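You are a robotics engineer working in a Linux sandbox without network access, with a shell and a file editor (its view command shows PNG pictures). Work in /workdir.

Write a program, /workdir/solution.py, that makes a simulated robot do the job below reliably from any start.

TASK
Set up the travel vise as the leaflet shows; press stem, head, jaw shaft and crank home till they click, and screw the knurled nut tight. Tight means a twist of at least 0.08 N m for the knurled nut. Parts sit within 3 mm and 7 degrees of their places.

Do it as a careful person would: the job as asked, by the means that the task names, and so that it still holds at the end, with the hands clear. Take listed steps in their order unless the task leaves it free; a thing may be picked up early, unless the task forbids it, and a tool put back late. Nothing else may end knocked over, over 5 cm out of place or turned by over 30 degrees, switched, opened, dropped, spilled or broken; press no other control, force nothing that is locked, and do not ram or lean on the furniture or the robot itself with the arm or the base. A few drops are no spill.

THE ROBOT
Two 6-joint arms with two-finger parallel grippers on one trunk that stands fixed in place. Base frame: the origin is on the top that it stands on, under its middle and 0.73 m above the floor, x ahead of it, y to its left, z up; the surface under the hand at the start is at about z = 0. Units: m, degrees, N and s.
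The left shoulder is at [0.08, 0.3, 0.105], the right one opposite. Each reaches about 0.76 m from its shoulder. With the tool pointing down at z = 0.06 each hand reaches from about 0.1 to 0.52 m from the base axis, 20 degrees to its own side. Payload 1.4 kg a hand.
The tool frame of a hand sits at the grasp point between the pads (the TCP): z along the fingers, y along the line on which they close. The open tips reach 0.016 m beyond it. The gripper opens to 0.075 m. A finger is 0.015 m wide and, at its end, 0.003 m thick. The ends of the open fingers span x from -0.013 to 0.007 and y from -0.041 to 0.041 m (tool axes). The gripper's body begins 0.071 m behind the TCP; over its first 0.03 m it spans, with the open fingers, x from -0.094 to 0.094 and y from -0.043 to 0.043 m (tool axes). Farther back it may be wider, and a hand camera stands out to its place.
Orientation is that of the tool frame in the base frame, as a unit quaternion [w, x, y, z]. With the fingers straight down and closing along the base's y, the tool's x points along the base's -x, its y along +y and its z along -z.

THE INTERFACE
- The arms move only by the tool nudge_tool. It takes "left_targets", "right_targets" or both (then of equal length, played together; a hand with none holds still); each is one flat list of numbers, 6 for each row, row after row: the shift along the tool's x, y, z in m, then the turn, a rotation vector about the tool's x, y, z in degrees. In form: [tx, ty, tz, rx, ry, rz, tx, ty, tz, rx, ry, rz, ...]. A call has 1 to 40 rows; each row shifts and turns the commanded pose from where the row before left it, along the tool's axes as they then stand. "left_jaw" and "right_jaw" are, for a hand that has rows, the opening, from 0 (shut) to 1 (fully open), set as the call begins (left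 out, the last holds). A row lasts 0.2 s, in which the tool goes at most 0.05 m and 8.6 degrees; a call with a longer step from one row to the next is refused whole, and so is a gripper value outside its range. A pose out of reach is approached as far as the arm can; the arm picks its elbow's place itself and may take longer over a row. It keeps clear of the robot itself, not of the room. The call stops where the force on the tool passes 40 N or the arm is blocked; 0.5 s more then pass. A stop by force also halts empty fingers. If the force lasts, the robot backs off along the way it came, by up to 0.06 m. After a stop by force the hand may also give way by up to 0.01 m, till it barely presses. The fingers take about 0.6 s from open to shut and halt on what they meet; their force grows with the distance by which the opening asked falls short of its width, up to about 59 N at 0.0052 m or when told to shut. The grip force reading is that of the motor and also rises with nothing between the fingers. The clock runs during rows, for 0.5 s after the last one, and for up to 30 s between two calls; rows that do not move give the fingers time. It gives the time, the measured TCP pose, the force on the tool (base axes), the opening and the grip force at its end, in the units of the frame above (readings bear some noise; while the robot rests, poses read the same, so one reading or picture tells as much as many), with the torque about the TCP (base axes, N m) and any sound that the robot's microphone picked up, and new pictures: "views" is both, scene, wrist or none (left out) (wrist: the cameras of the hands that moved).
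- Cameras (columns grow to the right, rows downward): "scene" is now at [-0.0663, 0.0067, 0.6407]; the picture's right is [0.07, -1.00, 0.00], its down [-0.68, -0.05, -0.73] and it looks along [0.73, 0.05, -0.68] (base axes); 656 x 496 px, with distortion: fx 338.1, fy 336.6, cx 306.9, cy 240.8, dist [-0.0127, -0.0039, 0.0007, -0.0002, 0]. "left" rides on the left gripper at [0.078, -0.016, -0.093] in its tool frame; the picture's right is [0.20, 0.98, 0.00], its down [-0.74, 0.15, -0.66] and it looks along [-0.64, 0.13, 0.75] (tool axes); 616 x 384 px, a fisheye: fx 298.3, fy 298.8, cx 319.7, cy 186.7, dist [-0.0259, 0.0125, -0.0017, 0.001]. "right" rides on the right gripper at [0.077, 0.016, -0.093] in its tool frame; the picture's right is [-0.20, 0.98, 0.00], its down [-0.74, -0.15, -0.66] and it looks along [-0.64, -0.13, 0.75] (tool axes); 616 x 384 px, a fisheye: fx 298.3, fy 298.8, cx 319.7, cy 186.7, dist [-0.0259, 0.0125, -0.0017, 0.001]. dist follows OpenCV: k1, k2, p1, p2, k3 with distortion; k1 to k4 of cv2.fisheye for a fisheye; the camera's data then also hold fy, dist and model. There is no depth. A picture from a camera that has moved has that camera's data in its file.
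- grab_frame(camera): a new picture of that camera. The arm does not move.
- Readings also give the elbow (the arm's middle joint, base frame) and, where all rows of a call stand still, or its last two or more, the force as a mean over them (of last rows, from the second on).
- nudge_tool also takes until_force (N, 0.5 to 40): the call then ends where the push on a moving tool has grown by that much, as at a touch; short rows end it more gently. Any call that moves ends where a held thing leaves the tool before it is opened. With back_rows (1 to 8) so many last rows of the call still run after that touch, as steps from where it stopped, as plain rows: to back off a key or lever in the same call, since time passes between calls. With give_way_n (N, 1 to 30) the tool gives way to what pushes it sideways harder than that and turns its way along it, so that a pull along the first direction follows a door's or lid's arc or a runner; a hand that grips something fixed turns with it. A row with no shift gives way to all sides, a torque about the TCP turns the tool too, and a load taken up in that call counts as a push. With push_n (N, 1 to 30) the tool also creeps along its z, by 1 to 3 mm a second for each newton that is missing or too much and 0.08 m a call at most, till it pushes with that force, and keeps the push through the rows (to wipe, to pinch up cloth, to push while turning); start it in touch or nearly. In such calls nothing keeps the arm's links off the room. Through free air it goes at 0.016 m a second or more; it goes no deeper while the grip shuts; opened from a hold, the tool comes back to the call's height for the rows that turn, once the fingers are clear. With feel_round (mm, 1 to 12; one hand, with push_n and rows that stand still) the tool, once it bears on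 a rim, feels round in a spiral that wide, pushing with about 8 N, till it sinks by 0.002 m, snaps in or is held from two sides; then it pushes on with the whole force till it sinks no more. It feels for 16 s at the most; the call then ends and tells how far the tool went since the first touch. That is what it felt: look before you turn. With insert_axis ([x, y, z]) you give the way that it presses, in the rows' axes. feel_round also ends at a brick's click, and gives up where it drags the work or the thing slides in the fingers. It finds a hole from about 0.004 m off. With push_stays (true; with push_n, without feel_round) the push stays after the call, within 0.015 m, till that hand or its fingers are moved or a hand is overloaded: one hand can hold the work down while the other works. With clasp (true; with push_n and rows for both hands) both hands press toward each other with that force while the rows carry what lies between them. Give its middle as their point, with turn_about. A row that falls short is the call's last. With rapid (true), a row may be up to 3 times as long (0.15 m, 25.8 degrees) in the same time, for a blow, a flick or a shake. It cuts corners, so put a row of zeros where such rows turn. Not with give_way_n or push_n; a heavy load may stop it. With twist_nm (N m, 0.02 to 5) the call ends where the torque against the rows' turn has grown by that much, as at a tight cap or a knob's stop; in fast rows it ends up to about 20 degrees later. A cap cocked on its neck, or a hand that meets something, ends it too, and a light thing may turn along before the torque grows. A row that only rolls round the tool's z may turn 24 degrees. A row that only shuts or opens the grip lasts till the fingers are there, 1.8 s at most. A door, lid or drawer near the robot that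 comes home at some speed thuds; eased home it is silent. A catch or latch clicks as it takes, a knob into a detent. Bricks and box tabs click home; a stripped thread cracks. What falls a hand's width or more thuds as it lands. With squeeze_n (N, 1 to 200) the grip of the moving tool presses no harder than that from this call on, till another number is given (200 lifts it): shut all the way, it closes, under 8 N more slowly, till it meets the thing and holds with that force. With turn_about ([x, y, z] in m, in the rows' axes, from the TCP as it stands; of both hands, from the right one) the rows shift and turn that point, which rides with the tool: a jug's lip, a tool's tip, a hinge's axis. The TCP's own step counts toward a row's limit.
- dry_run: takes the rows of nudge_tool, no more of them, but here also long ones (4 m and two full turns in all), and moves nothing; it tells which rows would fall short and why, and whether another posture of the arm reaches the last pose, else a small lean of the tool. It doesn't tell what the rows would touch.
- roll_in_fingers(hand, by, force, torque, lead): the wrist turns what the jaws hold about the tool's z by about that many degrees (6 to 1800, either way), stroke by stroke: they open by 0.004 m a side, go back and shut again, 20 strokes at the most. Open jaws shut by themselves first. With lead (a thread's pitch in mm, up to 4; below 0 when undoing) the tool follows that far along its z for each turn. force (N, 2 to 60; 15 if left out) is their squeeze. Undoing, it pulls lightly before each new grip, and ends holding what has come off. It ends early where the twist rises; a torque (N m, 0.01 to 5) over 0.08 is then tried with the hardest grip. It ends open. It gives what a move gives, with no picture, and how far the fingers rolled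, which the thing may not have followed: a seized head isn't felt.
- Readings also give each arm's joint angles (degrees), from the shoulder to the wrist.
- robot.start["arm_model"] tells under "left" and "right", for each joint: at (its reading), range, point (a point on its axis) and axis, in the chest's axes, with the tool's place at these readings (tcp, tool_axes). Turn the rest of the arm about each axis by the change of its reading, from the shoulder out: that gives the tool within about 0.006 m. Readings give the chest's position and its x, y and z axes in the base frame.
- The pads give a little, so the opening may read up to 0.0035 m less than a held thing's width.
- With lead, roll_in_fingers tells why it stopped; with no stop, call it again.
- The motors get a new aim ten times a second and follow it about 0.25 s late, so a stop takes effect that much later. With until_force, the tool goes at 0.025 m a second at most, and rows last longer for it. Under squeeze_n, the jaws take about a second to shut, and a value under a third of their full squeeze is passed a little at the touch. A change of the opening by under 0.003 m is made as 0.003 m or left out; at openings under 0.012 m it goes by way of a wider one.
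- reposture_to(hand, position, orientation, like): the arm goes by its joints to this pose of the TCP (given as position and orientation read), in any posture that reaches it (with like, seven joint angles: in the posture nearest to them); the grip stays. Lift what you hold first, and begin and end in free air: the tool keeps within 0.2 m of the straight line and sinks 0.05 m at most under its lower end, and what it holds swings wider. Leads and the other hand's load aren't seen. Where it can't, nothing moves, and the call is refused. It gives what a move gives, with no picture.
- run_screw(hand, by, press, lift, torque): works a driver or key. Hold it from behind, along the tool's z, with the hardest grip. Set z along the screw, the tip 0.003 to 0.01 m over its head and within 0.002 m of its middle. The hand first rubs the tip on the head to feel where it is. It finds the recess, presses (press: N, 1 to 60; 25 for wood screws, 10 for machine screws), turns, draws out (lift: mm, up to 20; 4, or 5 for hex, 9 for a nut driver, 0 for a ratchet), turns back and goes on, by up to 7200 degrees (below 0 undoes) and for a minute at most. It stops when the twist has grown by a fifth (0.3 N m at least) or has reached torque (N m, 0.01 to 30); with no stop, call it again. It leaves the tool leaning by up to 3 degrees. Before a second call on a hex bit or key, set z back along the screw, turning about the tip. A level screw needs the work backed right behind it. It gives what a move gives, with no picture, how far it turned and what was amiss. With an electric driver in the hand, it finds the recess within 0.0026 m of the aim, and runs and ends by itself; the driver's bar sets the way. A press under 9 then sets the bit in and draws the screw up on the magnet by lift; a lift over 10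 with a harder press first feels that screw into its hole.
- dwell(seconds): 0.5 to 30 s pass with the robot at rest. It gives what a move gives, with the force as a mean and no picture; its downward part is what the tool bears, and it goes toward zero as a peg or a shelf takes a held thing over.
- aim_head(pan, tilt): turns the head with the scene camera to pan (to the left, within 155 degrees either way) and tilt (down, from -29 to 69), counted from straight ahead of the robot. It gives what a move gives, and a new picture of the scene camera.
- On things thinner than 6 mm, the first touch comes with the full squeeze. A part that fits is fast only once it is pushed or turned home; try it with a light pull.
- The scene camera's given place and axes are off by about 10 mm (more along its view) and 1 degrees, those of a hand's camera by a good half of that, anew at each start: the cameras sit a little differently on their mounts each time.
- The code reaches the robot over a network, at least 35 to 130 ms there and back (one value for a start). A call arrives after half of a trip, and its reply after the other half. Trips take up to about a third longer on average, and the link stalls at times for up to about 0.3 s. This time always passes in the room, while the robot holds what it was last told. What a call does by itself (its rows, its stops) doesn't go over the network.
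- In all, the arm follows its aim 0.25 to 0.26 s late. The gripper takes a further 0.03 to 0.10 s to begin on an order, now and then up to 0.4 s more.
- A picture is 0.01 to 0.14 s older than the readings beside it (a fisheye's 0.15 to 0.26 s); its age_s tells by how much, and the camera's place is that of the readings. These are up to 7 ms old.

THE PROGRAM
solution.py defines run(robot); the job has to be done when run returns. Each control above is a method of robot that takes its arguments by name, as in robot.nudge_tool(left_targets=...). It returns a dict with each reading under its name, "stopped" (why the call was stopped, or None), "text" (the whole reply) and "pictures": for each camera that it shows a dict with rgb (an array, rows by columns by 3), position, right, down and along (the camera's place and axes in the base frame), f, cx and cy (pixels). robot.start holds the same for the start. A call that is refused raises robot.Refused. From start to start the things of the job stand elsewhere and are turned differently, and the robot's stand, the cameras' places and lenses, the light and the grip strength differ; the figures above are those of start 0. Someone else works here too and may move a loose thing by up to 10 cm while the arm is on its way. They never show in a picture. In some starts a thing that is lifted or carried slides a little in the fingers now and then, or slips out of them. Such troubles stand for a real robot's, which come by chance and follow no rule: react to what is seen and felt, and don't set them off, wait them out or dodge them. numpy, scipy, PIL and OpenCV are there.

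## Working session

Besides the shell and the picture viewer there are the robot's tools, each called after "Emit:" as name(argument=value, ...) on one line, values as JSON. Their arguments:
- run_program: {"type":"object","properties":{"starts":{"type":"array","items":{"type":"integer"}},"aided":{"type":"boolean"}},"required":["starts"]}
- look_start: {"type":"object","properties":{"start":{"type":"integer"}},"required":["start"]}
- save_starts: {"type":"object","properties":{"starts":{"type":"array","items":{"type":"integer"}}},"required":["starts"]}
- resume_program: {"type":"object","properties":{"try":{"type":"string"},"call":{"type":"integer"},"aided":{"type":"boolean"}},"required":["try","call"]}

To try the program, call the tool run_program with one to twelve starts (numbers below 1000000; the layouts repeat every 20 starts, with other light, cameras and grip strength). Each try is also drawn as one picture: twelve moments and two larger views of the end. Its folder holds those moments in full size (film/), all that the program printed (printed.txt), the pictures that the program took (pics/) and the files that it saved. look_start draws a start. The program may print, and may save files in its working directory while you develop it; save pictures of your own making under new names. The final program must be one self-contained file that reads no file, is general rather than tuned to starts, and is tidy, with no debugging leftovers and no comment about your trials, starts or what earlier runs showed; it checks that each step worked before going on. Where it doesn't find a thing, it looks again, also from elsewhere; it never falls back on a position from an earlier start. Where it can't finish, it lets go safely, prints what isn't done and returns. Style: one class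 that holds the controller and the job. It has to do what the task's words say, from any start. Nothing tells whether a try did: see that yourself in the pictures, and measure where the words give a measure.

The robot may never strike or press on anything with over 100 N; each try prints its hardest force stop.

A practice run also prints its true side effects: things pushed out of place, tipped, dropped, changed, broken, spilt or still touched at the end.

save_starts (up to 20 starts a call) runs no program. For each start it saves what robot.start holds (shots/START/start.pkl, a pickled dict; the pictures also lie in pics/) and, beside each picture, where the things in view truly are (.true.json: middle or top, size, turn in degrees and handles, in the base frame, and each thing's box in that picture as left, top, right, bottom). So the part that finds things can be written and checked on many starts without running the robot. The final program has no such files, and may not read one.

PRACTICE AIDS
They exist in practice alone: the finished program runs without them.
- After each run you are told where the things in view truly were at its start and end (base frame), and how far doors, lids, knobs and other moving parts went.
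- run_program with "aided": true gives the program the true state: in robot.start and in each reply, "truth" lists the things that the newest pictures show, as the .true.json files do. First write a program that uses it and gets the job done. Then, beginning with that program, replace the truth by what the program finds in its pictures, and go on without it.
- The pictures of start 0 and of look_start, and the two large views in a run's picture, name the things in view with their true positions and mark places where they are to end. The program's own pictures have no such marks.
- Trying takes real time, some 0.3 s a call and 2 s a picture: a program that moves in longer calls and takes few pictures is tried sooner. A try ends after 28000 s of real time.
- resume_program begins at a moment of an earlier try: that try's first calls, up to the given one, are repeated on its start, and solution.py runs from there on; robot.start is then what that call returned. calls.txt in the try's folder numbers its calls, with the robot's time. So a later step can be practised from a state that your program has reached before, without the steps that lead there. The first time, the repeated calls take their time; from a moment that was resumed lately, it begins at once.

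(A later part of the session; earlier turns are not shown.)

```bash
cd /workdir && sed -n 1,400p src/g_class.py
```

```text
# ---------------------------------------------------------------- the robot and the job

EYES = {'left': 'left eye', 'right': 'right eye', 'scene': 'scene eye'}
PLAY = np.radians([0.06, 0.1, 0.1, 0.15, 0.15, 0.15])
PARKED = {'left': np.radians([25, -25, 95, 75, 90, 0]), 'right': np.radians([-25, -25, 95, 75, 90, 0])}
SITE = shift([0.185, -0.06, 0]) @ turn(Z, -76)
WORK_ROOM = [box((-135, 190), (-60, 60), (0, 100), DARK)]
HOVER, LIFT, HOME, PLATE, ALOOF, REGRIP = 0.04, 0.03, 0.005, 0.0085, 0.02, 3.0
STANDS = ('holder', 'cradle')
FLEX, STRONGEST, SURE, DOUBTFUL = 0.25 * MM, 32, 0.56, 0.47


class ViseBuilder:
    """Keeps a filtered picture of the arms and the parts, plans and drives the arms, and does the job.
    A step that fails raises RuntimeError."""

    def __init__(self, robot):
        self.robot, self.now = robot, robot.start
        self.things, self.arms, self.slots = {}, {}, {}
        self.covariance = np.zeros((0, 0))
        self.random = np.random.default_rng(0)
        self.clutter, self.misleading, self.done, self.fumbled = [], [], [], set()
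        self.site, self.helper, self.steady_aim, self.move, self.clicked = SITE, None, None, None, set()
        self.staged, self.last_places = {name: [] for name in LOOKS}, {}
        self.penalties = {name: np.zeros((len(HANDS), len(grips.poses))) for name, grips in GRIPS.items()}
        for hand in HANDS:
            data = robot.start['arm_model'][hand]
            base = (np.array(robot.start['chest position']) + data['point'][0]) * [1, 1, 0]
            q = angles_for(base, self.tool_reading(hand))
            lens = view_of(robot.start['pictures'][hand])
            self.arms[hand] = Record(base=base, limits=np.radians(data['range'])[JOINTS].T, q=q, aim=q, trim=np.zeros(6),
                                     offset=np.zeros(6), play=np.zeros(6), opening=WIDEST, burden=0, lens=lens,
                                     trail=[])
            self.reset((hand, 'offset'), np.diag(np.radians([0.5, 0.6, 0.7, 2.2, 2.2, 2.2]) ** 2))
            self.reset((hand, 'play'), np.diag(PLAY ** 2))
            mount = inverse(self.tool_reading(hand)) @ lens.read
            self.attach(EYES[hand], hand, mount, spread(0.35, [3.5, 3.5, 7]))

    # ------------------------------------------------------------ what is known

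    def tool_reading(self, hand):
        rotation = Rotation.from_quat(np.roll(self.now[hand + '_orientation'], -1)).as_matrix()
        return pose(rotation, self.now[hand + '_position'])

    def reset(self, key, covariance):
        """Gives six states of the filter a new covariance, tied to no others."""
        if key not in self.slots:
            self.slots[key] = slice(len(self.covariance), len(self.covariance) + 6)
            self.covariance = np.pad(self.covariance, (0, 6))
        slot = self.slots[key]
        self.covariance[slot], self.covariance[:, slot] = 0, 0
        self.covariance[slot, slot] = covariance

    def attach(self, name, parent, local, covariance):
        self.things[name] = Record(parent=parent, local=local, rough=False, laid=False)
        self.reset(name, covariance)

    def angles(self, hand):
        arm = self.arms[hand]
        return arm.q + arm.offset + arm.play

    def world(self, name):
        if name is None:
            return np.eye(4)
        if name in HANDS:
            return tool_at(self.arms[name].base, self.angles(name))
        return self.world(self.things[name].parent) @ self.things[name].local

    def sensitivity(self, name):
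        """How the filter's states move a thing, as a twist in the base frame."""
        if name in self.things:
            rows = self.sensitivity(self.things[name].parent)
            rows[:, self.slots[name]] = adjoint(self.world(name))
            return rows
        rows = np.zeros((6, len(self.covariance)))
        if name in HANDS:
            for kind in ('offset', 'play'):
                rows[:, self.slots[name, kind]] = jacobian(self.arms[name].base, self.angles(name))
        return rows

    def relative(self, name, frame):
        """How the filter's states move a thing against a frame, as a twist in its own."""
        return adjoint(inverse(self.world(name))) @ (self.sensitivity(name) - self.sensitivity(frame))

    def doubt(self, name, frame):
        rows = self.relative(name, frame)
        return rows @ self.covariance @ rows.T

    def update(self, rows, information, pull):
        """The filter's step for a measurement in information form."""
        cross = self.covariance @ rows.T
        gain = cross @ np.linalg.inv(np.eye(6) + information @ rows @ cross)
        change = gain @ pull
        self.covariance -= gain @ information @ cross.T
        self.covariance = (self.covariance + self.covariance.T) / 2
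        for key, thing in self.things.items():
            thing.local = thing.local @ from_twist(change[self.slots[key]])
        for hand, arm in self.arms.items():
            arm.offset = arm.offset + change[self.slots[hand, 'offset']]
            arm.play = arm.play + change[self.slots[hand, 'play']]

    def absorb(self, name, eye, fit):
        """Takes a fit into the filter, trusting it no further than the models are exact."""
        twist = to_twist(inverse(self.world(name)) @ self.world(eye) @ fit.place)
        middle = np.average(fit.seen.points, axis=0, weights=fit.seen.weights)
        toward = inverse(fit.place)[:3, 3] - middle
        distance, size = np.linalg.norm(toward), np.linalg.norm(fit.seen.points - middle, axis=1).mean()
        floor = spread(0.1 + 0.4 * MM * distance / size / DEG / 0.1, 0.8 * distance)
        floor[3:, 3:] += np.outer(toward, toward) * (0.002 + 0.15 * MM / size) ** 2
        floor = adjoint(shift(middle)) @ floor @ adjoint(shift(middle)).T
        soften = np.linalg.inv(np.eye(6) + fit.information @ floor)
        self.update(self.relative(name, eye), soften @ fit.information, soften @ (fit.information @ twist + fit.pull))

    def lay(self, name, world, degrees, millimetres):
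        """Notes that a part rests on the table, in the stance that is nearest to a pose."""
        look = LOOKS[name]
        ground = self.ground(carry(world, MODELS[name].middle)[None, :2])[0] if name in self.fumbled else 0
        stance = min(look.stances + look.knocked,
                     key=lambda stance: np.linalg.norm(stance.pose[2] - world[2] + [0, 0, 0, ground]))
        level = shift(ground * Z) @ turn(Z, heading(world @ inverse(stance.pose))) @ stance.pose
        level[:2, 3] += (carry(world, look.anchor) - carry(level, look.anchor))[:2]
        lean = 0.2 if abs(stance.pose[2, 2]) > 0.99 or name == 'head' else 1.5
        covariance = table_spread(level, look.anchor, degrees, millimetres, max(lean, self.askew(name)))
        if stance.stand and stance.stand not in self.things:
            self.attach(stance.stand, None, level, covariance)
            self.attach(name, stance.stand, np.eye(4), spread(0.4, 0.5))
        else:
            self.attach(name, None, level, covariance)
        self.things[name].laid = True

    def askew(self, name):
        """By how many degrees and mm a part may be off its stance; one that has fallen may lean on something."""
        return np.clip(60 * MODELS[name].radius, 1, 4) if name in self.fumbled else 0.1

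    def ground(self, points):
        """The height on which a fallen part rests at each of these places: the table's, or the pedestal's."""
        if 'pedestal' not in self.done or 'pedestal' not in self.things:
            return np.zeros(len(points))
        own = carry(inverse(self.world('pedestal')), np.c_[points, np.full(len(points), PLATE / 2)])
        return PLATE * (depth_in(MODELS['pedestal'].solids, own) > 0)

    def forget(self, name):
        """Drops what is known of a part, and of the stand that it is in."""
        parent = self.things.pop(name).parent
        if parent in STANDS:
            del self.things[parent]

    def loosen(self, name, covariance):
        self.covariance[self.slots[name], self.slots[name]] += covariance

    def reframe(self, name, change):
        """Turns the model of a part into a pose that looks the same."""
        slot, back = self.slots[name], adjoint(inverse(change))
        self.things[name].local = self.things[name].local @ change
        self.covariance[slot] = back @ self.covariance[slot]
        self.covariance[:, slot] = self.covariance[:, slot] @ back.T

    def held(self, hand):
        return next((name for name in LOOKS if name in self.things and self.things[name].parent == hand), None)

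    def rough(self, name):
        """Whether a thing, or what stands in it, has been seen only from afar."""
        return any(thing.rough for key, thing in self.things.items() if name in (key, thing.parent))

    def bodies(self):
        return [name for name in self.things if name not in EYES.values() and self.located(name)]

    def located(self, name):
        return name in (None, *HANDS) or name in self.things and self.located(self.things[name].parent)

    def shape(self, name):
        return MODELS[name.split()[0]]

    def arm_solids(self, hand, parked=False):
        frames = chain(self.arms[hand].base, PARKED[hand] if parked else self.angles(hand))
        return [(solids, frames[k]) for k, solids in LINKS[hand].items()] + [
            (FINGERS[side], frames[6] @ shift(side * Y * self.arms[hand].opening / 2)) for side in (1, -1)]

    # ------------------------------------------------------------ seeing

    def picture(self, camera):
        return view_of(self.robot.grab_frame(camera=camera)['pictures'][camera])

    def screens(self, camera, target=None, eye=None):
        """All that may hide a thing from a camera."""
        back = inverse(self.world(EYES[camera]) if eye is None else eye)
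        found = [screen_of(MAST + MOUNTS, back, 8 * MM)] if camera == 'scene' else []
        for hand in HANDS:
            solids = self.arm_solids(hand)
            if hand == camera:
                own = inverse(self.things[EYES[hand]].local) @ inverse(self.world(hand))
                found += [screen_of(s[:1] if s is LINKS[hand][6] else s, own @ at, 0.7 * MM) for s, at in solids[-3:]]
            else:
                found += [screen_of(s, back @ at, (6 if camera == 'scene' else 2) * MM) for s, at in solids]
        return found + [screen_of(self.shape(name).solids, back @ self.world(name),
                                  3 * MM if camera == 'scene' and target not in self.things else -0.3 * MM)
                        for name in self.bodies() if name != target
                        and not (name in STANDS and target in self.things and self.things[target].rough)]

    def track(self, view, camera, name):
        """Fits a known thing. True if it is there, False if it should show and doesn't, None if it is out of sight."""
        eye, shape, others = EYES[camera], self.shape(name), self.screens(camera, name)
        prior = inverse(self.world(eye)) @ self.world(name)
        seen = outline(view, shape, prior, others)
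        if seen.weights.sum() < 50 or seen.share < 0.2:
            return None
        parent, extra = self.things[name].parent, np.zeros((6, 6))
        covariance = self.doubt(name, eye) + spread(0.3, 0.4)
        fit = match(view, shape, prior, covariance, others)
        if quality(fit) < 0.78 and name in LOOKS and parent in (None, *HANDS):
            pads = adjoint(inverse(self.things[name].local) @ shift(PAD))
            loose = (pads @ spread([6, 8, 4], [4, 1, 4]) @ pads.T if parent else
                     table_spread(self.world(name), LOOKS[name].anchor, 8, 6, self.askew(name)))
            moved = match(view, shape, prior, covariance + loose, others)
            if quality(moved) > max(quality(fit) + 0.06, SURE + 0.04):
                fit, extra = moved, loose
        if quality(fit) < DOUBTFUL:
            return False if seen.share > 0.5 else None
        if quality(fit) < SURE and np.greater(gap(prior, fit.place), (2.5 * MM, 3)).any():
            return None
        self.loosen(name, extra)
        self.absorb(name, eye, fit)
        return True

    def look(self, camera, *first, view=None):
        """Takes a picture and fits all that is known and near. Gives the picture, with what was seen in it."""
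        view = view or self.picture(camera)
        eye = self.world(EYES[camera])[:3, 3]
        near = [name for name in self.bodies() if name in LOOKS and not self.rough(name)
                and (camera == 'scene' or np.linalg.norm(self.world(name)[:3, 3] - eye) < 0.3)]
        near.sort(key=lambda name: -self.shape(name).radius)
        view.seen = {name: self.track(view, camera, name) for name in dict.fromkeys([*first, *near])}
        return view

    def calibrate(self, hand):
        """Finds how the hand's camera sits from how it sees the open fingers."""
        view, eye = self.arms[hand].lens, EYES[hand]
        shape, prior = open_fingers(self.now[hand + '_gripper_width']), inverse(self.things[eye].local)
        fit = match(view, shape, prior, self.doubt(hand, eye), particles=2500)
        if quality(fit) > SURE:
            self.absorb(hand, eye, fit)

    def spot(self, view, camera, name, near=0 * X, reach=1.0, knocked=False):
        """Looks for a part in a picture, within a reach of a place, and notes where it is."""
        def wanted(points):
            chosen = ((points > REGION[0] - [0.13 * knocked, 0]) & (points < REGION[1])).all(-1)
            chosen &= np.linalg.norm(points - near[:2], axis=1) < reach
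            chosen &= (self.ground(points) == height) | (not knocked)
            for place in [place for wrong, place in self.misleading if wrong == name and camera == 'scene']:
                chosen &= np.linalg.norm(points - place[:2], axis=1) > 0.025
            return chosen
        look, eye, known = LOOKS[name], EYES[camera], self.things.get(name)
        stances = [stance for stance in look.stances if stance.stand not in self.things or known and known.parent]
        fits, knocked = [], knocked or not stances
        for height in (0, PLATE)[:1 + knocked]:
            fits += detect(view, shift(-height * Z) @ self.world(eye), look, stances + knocked * look.knocked,
                           self.screens(camera, name), wanted, 14 if knocked else 8, max(self.askew(name), 1.5))
        fit = max(fits, key=lambda fit: fit.worth, default=None)
        if not fit or fit.worth < (0.5 if camera == 'scene' else SURE):
            return False
        fit.world = self.world(eye) @ fit.place
        if (not known or np.greater(gap(self.world(name), fit.world), (0.03, 12)).any()
                or knocked and abs(self.world(name)[2, 3] - fit.world[2, 3]) > 0.01):
            if known:
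                self.forget(name)
            self.lay(name, fit.world, 20, 30)
            spots = carry(fit.world, fit.stance.shape.spots) * [1, 1, 0] + 2 * MM * Z
            self.clutter = [item for item in self.clutter if (depth_in(item[0], spots) > 0).mean() < 0.15]
        self.absorb(name, eye, fit)
        self.things[name].rough = np.linalg.norm(fit.place[:3, 3]) > 0.27
        if self.things[name].rough:
            self.loosen(self.things[name].parent or name, table_spread(fit.world, look.anchor, 3, 2, self.askew(name)))
        return True

    def overview(self):
        """Parks the arms and finds the leaflets and the parts from above."""
        for hand in HANDS:
            self.calibrate(hand)
        rise = {hand: [arm.q, arm.q + np.radians([0, -15, 0, 0, 0, 0]), PARKED[hand]] for hand, arm in self.arms.items()}
        self.drive({hand: self.rows_along(hand, path) for hand, path in rise.items()})
        view = view_of(self.robot.aim_head(pan=0, tilt=52)['pictures']['scene'])
        self.attach(EYES['scene'], None, view.read, spread(0.5, [5, 5, 10]))
        for k, fit in enumerate(find_leaflets(view, view.read, self.screens('scene'))):
            world = view.read @ fit.place
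            level = shift(world[:3, 3] * [1, 1, 0]) @ turn(Z, heading(world))
            self.attach(f'leaflet {k}', None, level, spread([0.2, 0.5, 3], [30, 30, 1]))
            self.absorb(f'leaflet {k}', EYES['scene'], fit)
        for name in LOOKS:
            self.spot(view, 'scene', name)
        self.clutter = find_clutter(view, self.world(EYES['scene']), self.screens('scene'))

    # ------------------------------------------------------------ driving

    def drive(self, paths, **options):
        """Sends the arms through commanded joint angles, one row for each, or more where a step is too long."""
        paths = {hand: self.spaced(hand, path) for hand, path in paths.items()}
        count = max(map(len, paths.values()))
        for first in range(0, count, 40):
            rows, parts = {}, {}
            for hand, path in paths.items():
                arm = self.arms[hand]
                parts[hand] = [arm.aim] + [path[min(k, len(path) - 1)] for k in range(first, min(first + 40, count))]
                tools = tool_at(arm.base, np.array(parts[hand]))
                twists = np.array([to_twist(inverse(a) @ b) for a, b in zip(tools, tools[1:])])
                rows[hand + '_targets'] = np.c_[twists[:, 3:], twists[:, :3] / DEG].ravel().tolist()
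            self.note(self.robot.nudge_tool(**rows, **options))
            for hand, part in parts.items():
                self.arms[hand].aim = part[-1]
            shortfalls = re.findall(r'short by ([\d.]+) m and ([\d.]+) deg', self.now['text'])
            if self.now['stopped'] or 'out of reach' in self.now['text']:
                for hand in paths:
                    self.arms[hand].aim, self.arms[hand].trim = self.arms[hand].q, np.zeros(6)
                if self.now['stopped'] or not shortfalls or (np.array(shortfalls, float) > (0.008, 3)).any():
                    raise RuntimeError(self.now['stopped'] or 'a pose was out of reach')

    def spaced(self, hand, path):
        arm, rows = self.arms[hand], []
        path = np.clip(path, *(arm.limits + [[DEG / 2], [-DEG / 2]]))
        for a, b in zip([arm.aim, *path], path):
            size = np.max(np.divide(gap(tool_at(arm.base, a), tool_at(arm.base, b)), (0.049, 8.5)))
            rows += list(np.linspace(a, b, 2 if size < 1 else int(2 * size) + 2)[1:])
        return rows

    def note(self, reply):
        """Takes in the readings. The joints' play is drawn anew as far as they have moved. Along its shaft, the vise
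        goes with a hand that steadies it."""
        if self.steady_aim is not None:
            before, self.now = carry(self.tool_reading(self.helper), PAD), reply
            vise = self.things['pedestal']
            vise.local = vise.local @ shift(X * (vise.local[:3, 0] @ (carry(self.tool_reading(self.helper), PAD) - before)))
        self.now = reply
        if re.search('heard:.*(snap|click)', reply['text']):
            self.clicked.update(filter(None, map(self.held, HANDS)))
        for hand, arm in self.arms.items():
            q, slot = angles_for(arm.base, self.tool_reading(hand)), self.slots[hand, 'play']
            kept = np.exp(-np.abs(q - arm.q).max() / (12 * DEG))
            self.covariance[slot] *= kept
            self.covariance[:, slot] *= kept
            self.covariance[slot, slot] += (1 - kept ** 2) * np.diag(PLAY ** 2)
            arm.q, arm.play, arm.opening = q, arm.play * kept, reply[hand + '_gripper_width']
        for name in self.bodies():
            self.loosen(name, spread(0.02, 0.02))

    def rows_along(self, hand, corners, pace=1.0):
        """Rows through corners in joint space, slow at the ends of each stretch."""
        rows = []
        for a, b in zip(corners, corners[1:]):
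            tools = tool_at(self.arms[hand].base, np.linspace(a, b, 21))
            steps = np.array([gap(s, t) for s, t in zip(tools, tools[1:])]).max(0) * 20
            count = int(max(steps[0] / 0.045, steps[1] / 8, np.abs(b - a).max() / (10 * DEG)) / pace * 1.3) + 2
            t = np.arange(1, count + 1) / count
            rows += list(a + np.outer(t - 0.28 * np.sin(2 * np.pi * t) / (2 * np.pi), b - a)) + [b]
        return rows

    def give(self, hand, q, force, point):
        """The angles by which the soft joints give under a force at a point of the tool."""
        base = self.arms[hand].base
        return jacobian(base, q).T @ np.r_[np.cross(carry(tool_at(base, q), point), force), force] / STIFFNESS

    def command(self, hand, q):
        """The command that brings the joints to these angles with the load that the hand bears."""
        arm, name = self.arms[hand], self.held(hand)
        sag = self.give(hand, q, -arm.burden * Z, carry(self.things[name].local, MODELS[name].middle)) if name else 0
        return q - arm.offset - arm.play + arm.trim - sag

    def command_for(self, hand, tool):
        return self.command(hand, angles_for(self.arms[hand].base, tool))

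    def line(self, hand, tool, step=0.012):
        """Rows that take the tool straight to a pose."""
        arm = self.arms[hand]
        start, end = tool_at(arm.base, np.array([arm.aim, self.command_for(hand, tool)]))
        twist = to_twist(inverse(start) @ end)
        count = int(max(np.linalg.norm(twist[3:]) / step, np.linalg.norm(twist[:3]) / (5 * DEG))) + 1
        return angles_for(arm.base, np.array([start @ from_twist(twist * (k + 1) / count) for k in range(count)]))

    def glide(self, hand, tool, step=0.012, gain=0.5):
        """Goes straight to a pose, and trims the next command by a share of the miss. Gives the miss, as a twist."""
        arm = self.arms[hand]
        self.drive({hand: self.line(hand, tool, step)})
        arm.trim = np.clip(arm.trim + gain * (angles_for(arm.base, tool) - self.angles(hand)), -4 * DEG, 4 * DEG)
        return to_twist(inverse(tool) @ self.world(hand))

    def settle(self, hand, tool, within=0.8 * MM, tries=6):
        for k in range(tries):
            miss = self.glide(hand, tool, gain=0.7 if k < 2 else 0.5)
            if np.linalg.norm(miss[3:]) < within and np.linalg.norm(miss[:3]) < 700 * within * DEG:
                return

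    def set_jaw(self, hand, opening, **options):
        self.drive({hand: [self.arms[hand].aim]}, **{hand + '_jaw': min(opening / WIDEST, 1.0)}, **options)

    # ------------------------------------------------------------ planning

    def obstacles(self, hand, skip=()):
        """Solids that an arm has to keep clear of, each with its pose and an extra margin. If the other arm is to be
        skipped, it counts as parked."""
        found = [(self.shape(name).solids, self.world(name), 6 * MM if self.rough(name) else 0)
                 for name in self.bodies() if name not in skip and self.things[name].parent != hand]
        other, margin = other_hand(hand), 4 * MM if self.steady_aim is not None else 15 * MM
```

```bash
cd /workdir && sed -n 400,533p src/g_class.py; cat src/h_plan.py
```

```text
        other, margin = other_hand(hand), 4 * MM if self.steady_aim is not None else 15 * MM
        found += [(solids, place, margin) for solids, place in self.arm_solids(other, other in skip)]
        return found + [(MAST[:1], np.eye(4), 4 * MM), (MAST[1:] + MOUNTS, np.eye(4), ALOOF)]

    def clearance(self, hand, q, opening, obstacles, load=None, floor=0):
        """How far an arm stays from the table, the obstacles and itself, for each of a stack of joint angles.
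        A load is a part's name and its pose in the hand; the table counts as lower by the floor."""
        frames = chain(self.arms[hand].base, q)
        sets = {**LINK_BALLS[hand], 6: hand_balls(hand, opening)}
        if load:
            sets[6] = np.vstack([sets[6], np.c_[carry(load[1], LOAD_BALLS[load[0]][:, :3]), LOAD_BALLS[load[0]][:, 3]]])
        spheres = {k: np.concatenate([b[:, :3] @ frames[:, k, :3, :3].transpose(0, 2, 1) + frames[:, k, None, :3, 3],
                                      np.broadcast_to(b[:, 3:], (len(q), len(b), 1))], -1) for k, b in sets.items()}
        moving = np.concatenate([spheres[k] for k in (1, 2, 3, 6)], 1)
        least = (moving[..., 2] - moving[..., 3]).min(1) + floor
        for solids, place, margin in obstacles:
            corners = carry(place, np.vstack([s.corners for s in solids]))
            reach = moving[..., 3:] + margin + 0.03
            near = ((moving[..., :3] > corners.min(0) - reach) & (moving[..., :3] < corners.max(0) + reach)).all(-1)
            if near.any():
                apart = distance_to(solids, place, moving[near][:, None], margin + 0.03) - margin
                np.minimum.at(least, np.nonzero(near)[0], apart)
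        for k in (0, 1):
            own = (spheres[6][..., :3] - frames[:, k, None, :3, 3]) @ frames[:, k, :3, :3]
            apart = distance_to(LINKS[hand][k], np.eye(4), np.concatenate([own, spheres[6][..., 3:]], -1))
            least = np.minimum(least, apart - ALOOF)
        wrist = np.linalg.norm(frames[:, 5, :2, 3] - self.arms[hand].base[:2], axis=1)
        return np.minimum(np.minimum(least, wrist - 0.04), 0.03)

    def strain(self, hand, tools):
        """A cost for each of a stack of tool poses: it grows near the joints' ends and where the hand's body is low."""
        arm = self.arms[hand]
        q = angles_for(arm.base, tools) - arm.offset
        room = np.minimum(q - arm.limits[0], arm.limits[1] - q) / DEG
        room[..., 2] = np.minimum(room[..., 2], q[..., 2] / DEG - 22)
        corners = np.vstack([s.corners for s in LINKS[hand][6]])
        lowest = (tools[..., 2, :3] @ corners.T).min(-1) + tools[..., 2, 3]
        wrist = np.linalg.norm(tools[..., :2, 3] - tools[..., :2, :3] @ TIP - arm.base[:2], axis=-1)
        cost = (ramp(room, 22, 0) ** 2).sum(-1) + 1.5 * ramp(lowest, 0.055, 0.01) + 2 * ramp(wrist, 0.14, 0.07)
        return np.where((room.min(-1) > 2.5) & (lowest > 0.012) & (wrist > 0.07), cost, np.inf)

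    def load(self, hand):
        name = self.held(hand)
        return name and (name, self.things[name].local)

    def route(self, hand, goal, opening, margin, effort):
        """Corners in joint space of a clear way to the goal: straight, by raised places, or found by random trees
        with an effort. A load is carried low."""
        arm, obstacles, load = self.arms[hand], self.obstacles(hand) + self.clutter, self.load(hand)
        ends = np.array([self.angles(hand), goal])
        places, rooms = tool_at(arm.base, ends)[:, :3, 3], self.clearance(hand, ends, opening, obstacles, load)
        known, bounds = {}, arm.limits + np.radians([[4, 4, 25, 4, 12, 4], [-4, -4, -4, -4, -12, -4]])
        if rooms[1] < -3 * MM:
            return None

        def clear(a, b):
            key = a.tobytes(), b.tobytes()
            if key not in known:
                q = np.linspace(a, b, int(np.abs(b - a).max() / (3 * DEG)) + 4)
                away = np.linalg.norm(tool_at(arm.base, q)[:, None, :3, 3] - places, axis=2)
                needed = np.minimum((rooms - 2 * MM + 0.15 * away).min(1), margin)
                known[key] = all((self.clearance(hand, q[k::3], opening, obstacles, load) >= needed[k::3]).all()
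                                 for k in range(3))
            return known[key]

        def raised(q):
            tool = tool_at(arm.base, q)
            tools = np.array([shift(up * Z) @ tool @ shift(-back * Z)
                              for up, back in ((0.04, 0), (0, 0.05), (0.09, 0), (0, 0.11), (0.07, 0.06), (0.16, 0))])
            options = [*angles_for(arm.base, tools), *(q - np.radians([0, k, 0, 0, 0, 0]) for k in (15, 30))]
            return [[q]] + [[q, option] for option in np.clip(options, *bounds)]

        def length(path):
            steps = np.abs(np.diff(path, axis=0) * [1, 1, 1, 0.6, 0.6, 0.4]).max(1) + 0.15
            return steps.sum() + (4 * tool_at(arm.base, np.array(path))[:, 2, 3].max() if load else 0)

        def passes(path):
            legs = list(zip(path, path[1:]))
            return all(clear(a, b) for a, b in legs[:1] + legs[::-1])

        trees = [raised(q) for q in ends]
        trees[0] += [[ends[0], *arm.trail[:k + 1]] for k in range(len(arm.trail))]
        path = next(filter(passes, sorted((a + b[::-1] for a, b in itertools.product(*trees)), key=length)), None)
        trees = path or [list(filter(passes, tree)) for tree in trees]
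        for k in range(0 if path else effort):
            middle = (ends[k % 2], ends.mean(0), PARKED[hand])[k % 3]
            target = np.clip(middle + self.random.normal(size=6) * 30 * DEG, *bounds)
            branch = min(trees[k % 2], key=lambda branch: np.linalg.norm(branch[-1] - target))
            stride = min(self.random.uniform(0.1, 0.9), np.linalg.norm(target - branch[-1]))
            q = branch[-1] + stride * unit(target - branch[-1])
            if not (load and tool_at(arm.base, q)[2, 3] > 0.2 + k / 2000) and clear(branch[-1], q):
                trees[k % 2].append(branch + [q])
                facing = min(trees[1 - k % 2], key=lambda branch: np.linalg.norm(branch[-1] - q))
                if clear(q, facing[-1]):
                    path = (branch + [q] + facing[::-1])[::1 - 2 * (k % 2)]
                    break
        corners = path and path[:1]
        while path and len(path) > 1:
            path = path[next((k for k in range(len(path) - 1, 1, -1) if clear(path[0], path[k])), 1):]
            corners.append(path[0])
        return corners

    def way_to(self, hand, goal, opening, effort=600, needed=True):
        """A route, or None; the other arm is parked first if it is idle and in the way. One that is needed may be
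        narrow."""
        other, width = other_hand(hand), opening or self.arms[hand].opening
        idle = goal is not PARKED[hand] and not self.held(other) and other != self.helper
        crowd = [(solids, place, 0.04) for solids, place in self.arm_solids(other)]
        path = None
        if not idle or self.clearance(hand, goal[None], width, crowd, self.load(hand), floor=1) > 0.02:
            path = self.route(hand, goal, width, 0.016, 0 if idle else effort)
        if path is None and idle:
            self.park(other)
            path = self.route(hand, goal, width, 0.016, effort)
        return path or needed and self.route(hand, goal, width, 0.005, 2 * effort)

    def follow(self, hand, path, opening):
        arm = self.arms[hand]
        corners = [arm.aim] + [self.command(hand, q) for q in path[1:]]
        arm.trail = path[-2::-1]
        jaw = {} if opening is None else {hand + '_jaw': min(opening / WIDEST, 1.0)}
        self.drive({hand: self.rows_along(hand, corners, 0.6 if self.held(hand) else 0.9)}, **jaw)

    def travel(self, hand, goal, opening=None):
        """Takes an arm to joint angles, or its tool to a pose."""
        path = self.way_to(hand, angles_for(self.arms[hand].base, goal) if goal.ndim == 2 else goal, opening)
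        if not path:
            raise RuntimeError(f'the {hand} arm found no clear way')
        self.follow(hand, path, opening)

    def park(self, hand):
        if np.abs(self.angles(hand) - PARKED[hand]).max() > 8 * DEG:
            self.travel(hand, PARKED[hand])


    def reachable(self, hand, tool):
        """A pose, turned about the TCP as far as the ends of the joints need it to be."""
        arm, weights = self.arms[hand], np.array([0.01, 0.01, 0.01, 1, 1, 1])
        low, high = arm.limits + arm.offset + np.radians([[3, 3, 20, 3, 3, 3], [-3] * 6])
        q = angles_for(arm.base, tool)
        for _ in range(6 * ((q < low) | (q > high)).any()):
            q = np.clip(q, low, high)
            free, back = (q > low) & (q < high), inverse(tool_at(arm.base, q))
            rows = weights[:, None] * (adjoint(back) @ jacobian(arm.base, q))[:, free]
            q[free] += np.clip(np.linalg.lstsq(rows, weights * to_twist(back @ tool), rcond=None)[0], -0.3, 0.3)
        return tool_at(arm.base, np.clip(q, low, high))

    def aim_camera(self, hand, points, name, distance, slope, across=0 * X):
        """Brings a hand's camera to where it sees points, looking down by the sine of a slope and across a direction.
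        False if there is no such place."""
        arm, mount, middle = self.arms[hand], self.things[EYES[hand]].local, points.mean(0)
        swing = np.arctan2(*(middle - arm.base)[1::-1])
        angles = np.radians(list(itertools.product(range(60, 200, 10), range(-60, 61, 15), range(-90, 91, 30))))
        tools = np.tile(np.eye(4), (len(angles), 1, 1))
        tools[:, :3, :3] = (rotations(Z, swing) @ rotations(Y, angles[:, 0]) @ rotations(X, angles[:, 1])
                            @ rotations(Z, angles[:, 2]))
        sight = unit(np.array([-0.38, -0.09 * np.sign(mount[1, 3]), 0.92]))
        tools[:, :3, 3] = middle - tools[:, :3, :3] @ (mount[:3, 3] + distance * sight)
        q, sights = angles_for(arm.base, tools), tools[:, :3, :3] @ sight
        costs = self.strain(hand, tools) + 0.2 * np.abs(q - arm.q).sum(1) + 8 * ramp(np.abs(q[:, 0]), 1.4, 2.2)
        costs += 4 * np.abs(sights[:, 2] + slope) + 3 * (unit(sights[:, :2]) @ unit(across[:2])) ** 4
        obstacles, options = self.obstacles(hand) + self.clutter, [(np.inf, None)] * 8
        for k in np.argsort(costs)[:200]:
            if costs[k] < min(options[7][0], options[0][0] + 3) and self.clearance(hand, q[k:k + 1], WIDEST, obstacles) > 0.02:
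                eye = tools[k] @ mount
                seen = carry(inverse(eye), points)
                lost = hidden(seen, self.screens(hand, name, eye)) | ~in_picture(arm.lens, seen)
                options = sorted(options + [(costs[k] + 6 * lost.mean(), k)], key=lambda option: option[0])
        for (cost, k), effort in zip(options[:8] + options[:4], [0] * 8 + [400] * 4):
            path = cost < np.inf and self.way_to(hand, q[k], WIDEST, effort, False)
            if path:
                self.follow(hand, path, WIDEST)
                return True
        return False

    def seats(self, name):
        """The poses in which a part may sit in the vise."""
        if name == 'pedestal':
            return [self.site]
        fit = FITS[name]
        parent = self.world(fit.parent) if fit.parent in self.done else self.seats(fit.parent)[0]
        return [parent @ seat for seat in fit.seats]

    def lying(self, name):
        """The pose of a part to plan with: clear of the table, even if it seems to reach into it."""
        return shift(max(0.7 * MM - carry(self.world(name), HULLS[name])[:, 2].min(), 0) * Z) @ self.world(name)

    def room_on_table(self, name, places, keep_site_free=True):
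        """How far a part at each of these poses is from all else on the table."""
        shape = LOAD_BALLS[name]
        spheres = np.concatenate([shape[:, :3] @ places[:, :3, :3].transpose(0, 2, 1) + places[:, None, :3, 3],
                                  np.broadcast_to(shape[:, 3:], (len(places), len(shape), 1))], -1)
        solids = [(self.shape(other).solids, self.world(other)) for other in self.bodies()
                  if other != name and self.things[other].parent not in HANDS]
        solids += [item[:2] for item in self.clutter] + keep_site_free * [(WORK_ROOM, self.site)]
        solids += [(MAST + MOUNTS, np.eye(4))]
        return np.min([distance_to(*item, spheres, 0.04) for item in solids], axis=0)

    def stages(self, name):
        """Free poses on the table at which a part can be set down, with a cost for being near other things or
        near where it was set down before."""
        look, middle = LOOKS[name], MODELS[name].middle
        stances = look.stances + look.knocked * (name in self.fumbled or bool(look.stances[0].stand))
        stances = [stance for stance in stances if not stance.stand]
        places = np.array([shift([x, y, 0]) @ turn(Z, yaw) @ shift(-carry(stance.pose, middle) * [1, 1, 0]) @ stance.pose
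                           for x in np.arange(0.17, 0.43, 0.05) for y in np.arange(-0.25, 0.21, 0.05)
                           for stance in stances for yaw in range(0, 360, 30)])
        room = self.room_on_table(name, places)
        chosen = np.argsort(self.random.uniform(0, 0.004, len(room)) - room)[:max(300, 150 * len(stances))]
        chosen = chosen[room[chosen] > 0.012]
        middles = places[chosen, :3] @ np.r_[middle, 1]
        used = sum(np.linalg.norm(middles - point, axis=1) < 0.06 for point in self.staged[name])
        return places[chosen], ramp(room[chosen], 0.04, 0.01) + used

    def passable(self, name, hand, grips, k, tool, back, more=(), graze=1 * MM):
        """The opening with which the hand can take or leave a part in a grip at a tool pose, or None. It carries it
        as far as back, and keeps clear of some more obstacles; the balls round it may graze things."""
        base = self.arms[hand].base
        obstacles = self.obstacles(hand, (name, other_hand(hand))) + self.clutter + list(more)
        q = angles_for(base, np.array([shift(t * back) @ tool for t in (0, 0.3, 0.6, 1)]))
        if self.clearance(hand, q, grips.widths[k], obstacles).min() < -graze:
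            return None
        q = angles_for(base, np.array([self.reachable(hand, tool @ shift(-t * HOVER * Z)) for t in (0, 0.3, 0.6, 1)]))
        obstacles.append((MODELS[name].solids, tool @ inverse(grips.poses[k]), 0))
        for extra, needed in ((0.024, 3 * MM), (0.016, 1 * MM), (0.012, -graze)):
            rooms = self.clearance(hand, q, min(grips.widths[k] + extra, WIDEST), obstacles, floor=needed + 1 * MM)
            if rooms.min() > needed and rooms[-1] > 4 * MM:
                return min(grips.widths[k] + extra, WIDEST)
        return None

    def handling(self, name, places, back=LIFT * Z, lean=0):
        """What it costs each hand to hold a part in each grip at these places, and to move back from there by a vector.
        With a lean, the part is turned by that about the line of the pads and stands on an edge."""
        grips = GRIPS[name]
        local = grips.poses @ shift(PAD) @ turn(Y, lean) @ shift(-PAD)
        ups, drops = np.einsum('pi,kij->pkj', places[:, 2], local), np.zeros((len(places), len(local)))
        if lean:
            rows, stance = np.unique(np.round(places[:, 2], 6), axis=0, return_inverse=True)
            heights = np.einsum('pi,kij->pkj', rows, local @ np.linalg.inv(grips.poses))
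            drops = ((heights[..., :3] @ HULLS[name].T).min(-1) + heights[..., 3])[stance.ravel()]
        tips = ups[..., 3] - drops + 0.016 * ups[..., 2] - np.abs(ups[..., 1]) * (grips.widths / 2 + 0.008)
        body = ups[..., 3] - drops - 0.061 * ups[..., 2] - 0.08 * np.abs(ups[..., 0])
        p, k = np.nonzero((tips - 5 * MM * np.abs(ups[..., 0]) + 2 * MM * ups[..., 0] > 1.5 * MM) & (body > 0.01))
        step = Record(back=back, costs=np.full((len(places), len(HANDS), len(local)), np.inf, np.float32), openings={},
                      tool=lambda p, k: places[p] @ local[k] - drops[p, k][..., None, None] * np.outer(np.r_[Z, 0], np.r_[0 * Z, 1]))
        for h, hand in enumerate(HANDS):
            step.costs[p, h, k] = self.strain(hand, step.tool(p, k)) + 0.5 * self.strain(hand, shift(back) @ step.tool(p, k))
        return step

    def plan(self, name, aside=False):
        """The first of the cheapest moves that bring a part to its seat: the hand, the grip, the opening, and either
        the seat's number or the place on the table where it is to be gripped anew. None if there is no such move."""
        grips, fit, seats = GRIPS[name], FITS.get(name), np.array(self.seats(name))
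        rolls = range(0, 360, 15 if name == 'nut' and self.world(name)[2, 2] < 0.9 else 360)
        first = self.handling(name, self.lying(name) @ np.array([turn(Z, roll) for roll in rolls]))
        last = self.handling(name, seats, seats[0, :3, :3] @ -fit.way * (fit.travel + 0.012) if fit else LIFT * Z)
        first.costs += grips.costs + self.penalties[name]
        last.costs += self.fitting_costs(name, seats) + self.penalties[name]
        entered = self.entered(name)
        if entered:
            last.costs[np.argsort([gap(seat, self.world(name))[1] for seat in seats])[1:]] = np.inf
        takes, leaves = None, []

        def least(costs):
            return tuple(np.unravel_index(np.argmin(costs), costs.shape))

        def holds(step, index):
            place, hand, k = index
            if index not in step.openings:
                step.openings[index] = self.passable(name, HANDS[hand], grips, k, step.tool(place, k), step.back)
            if step.openings[index] is None:
                step.costs[index] = np.inf
            return step.openings[index]

        for _ in range(1200):
            held, lying = [np.minimum(last.costs.min(0), 20 if aside else np.inf)], [None]
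            if takes is None and not entered and (aside or (first.costs + held[0]).min() > REGRIP + 1.5):
                stages, crowding = self.stages(name)
                takes = self.handling(name, stages)
                takes.costs += grips.costs
                for lean in range(-LEANS.get(name, 0), LEANS.get(name, 0) + 1, 10):
                    leaves.append(self.handling(name, stages, lean=lean))
                    leaves[-1].costs += crowding[:, None, None] + REGRIP + abs(lean) / 8
            if takes:
                leaving = np.minimum.reduce([leave.costs for leave in leaves])
                for _ in range(3):
                    lying.append((takes.costs + held[-1]).min((1, 2)))
                    held.append((leaving + lying[-1][:, None, None]).min(0))
            totals = first.costs.min(0) + held
            totals[0] += np.inf if aside else 0
            regrips, hand, k = least(totals)
            if totals.min() == np.inf:
                break
            roll = np.argmin(first.costs[:, hand, k])
            steps = [(first, (roll, hand, k))]
            for left in range(regrips, 0, -1):
                index = (np.argmin(leaving[:, hand, k] + lying[left]), hand, k)
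                hand, k = least(takes.costs[index[0]] + held[left - 1])
                steps += [(min(leaves, key=lambda leave: leave.costs[index]), index), (takes, (index[0], hand, k))]
            steps.append((last, (np.argmin(last.costs[:, hand, k]), hand, k)))
            if all([holds(*step) for step in steps[:2 if aside else None]]):
                step, (place, hand, k) = steps[1]
                self.reframe(name, turn(Z, rolls[roll]))
                return Record(name=name, hand=HANDS[hand], grip=k, opening=holds(*steps[0]),
                              seat=place if step is last else None,
                              place=step.tool(place, k) @ inverse(grips.poses[k]), cost=totals.min())
        return None

    def plan_haul(self, name):
        """A pinch that lifts a part where no proper grip fits, best one in which it can be laid down as it was laid
        out: the hand, the grip, the opening, and the point that the fingers close on."""
        grips = loose_grips(name, self.lying(name))
        tools = self.lying(name) @ grips.poses
        costs = np.array([self.strain(hand, tools) + self.strain(hand, shift(LIFT * Z) @ tools) for hand in HANDS])
        costs += grips.costs + 4 * ramp(overturned(name, -grips.poses[:, :3, 2]), 55, 135)
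        costs += self.random.uniform(0, 1, costs.shape)
        order = np.unravel_index(np.argsort(costs, axis=None)[:np.isfinite(costs).sum()], costs.shape)
        for graze, (h, k) in itertools.product((1 * MM, 4.5 * MM), zip(*order)):
            opening = self.passable(name, HANDS[h], grips, k, tools[k], LIFT * Z, graze=graze)
            if opening:
                return HANDS[h], grips.poses[k], opening, grips.handles[k]
        spheres = np.r_[carry(self.world(name), MODELS[name].middle), MODELS[name].radius][None]
        self.clutter = [item for item in self.clutter if distance_to(*item[:2], spheres) > 0.03]
        raise RuntimeError(f'the {name} lies where no hand can get at it')

    def fitting_costs(self, name, seats):
        """What speaks against each grip for putting a part in its seat: a finger that is in the way, a hand that leaves
        no room for the bracing one, or a wrist that can't turn the nut to and fro."""
        poses = GRIPS[name].poses
        costs = np.zeros((len(seats), 2, len(poses)))
        if name in FITS:
            costs[..., np.abs(poses[:, :3, 1] @ FITS[name].way) > 0.9] = np.inf
        if name in BRACING:
            lean, least = np.arcsin(np.clip(poses[:, :3, 2] @ FITS[name].way, -1, 1)) / DEG, BRACING[name].lean
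            costs += np.where(lean < least, np.inf, ramp(lean, least + 15, least))
            costs += 3 * np.abs((seats[:, None] @ poses)[:, None, :, 2, 1])
            costs[:, HANDS.index(BRACING[name].hand)] = np.inf
        if name in STEEPEST:
            costs += np.where(steep(name, poses), 0, 2 if name == 'stem' and not self.entered(name) else np.inf)
        if name == 'nut':
            for sign, (stroke, most) in itertools.product((-1, 1), ((SHORTEST_STROKE + 10, np.inf), (STROKE, 1.5))):
                turned_seats = seats @ turn(Z, sign * stroke / 2)
                costs += np.minimum(self.handling(name, turned_seats, FITS[name].travel * Z).costs / 2, most)
        return costs
```

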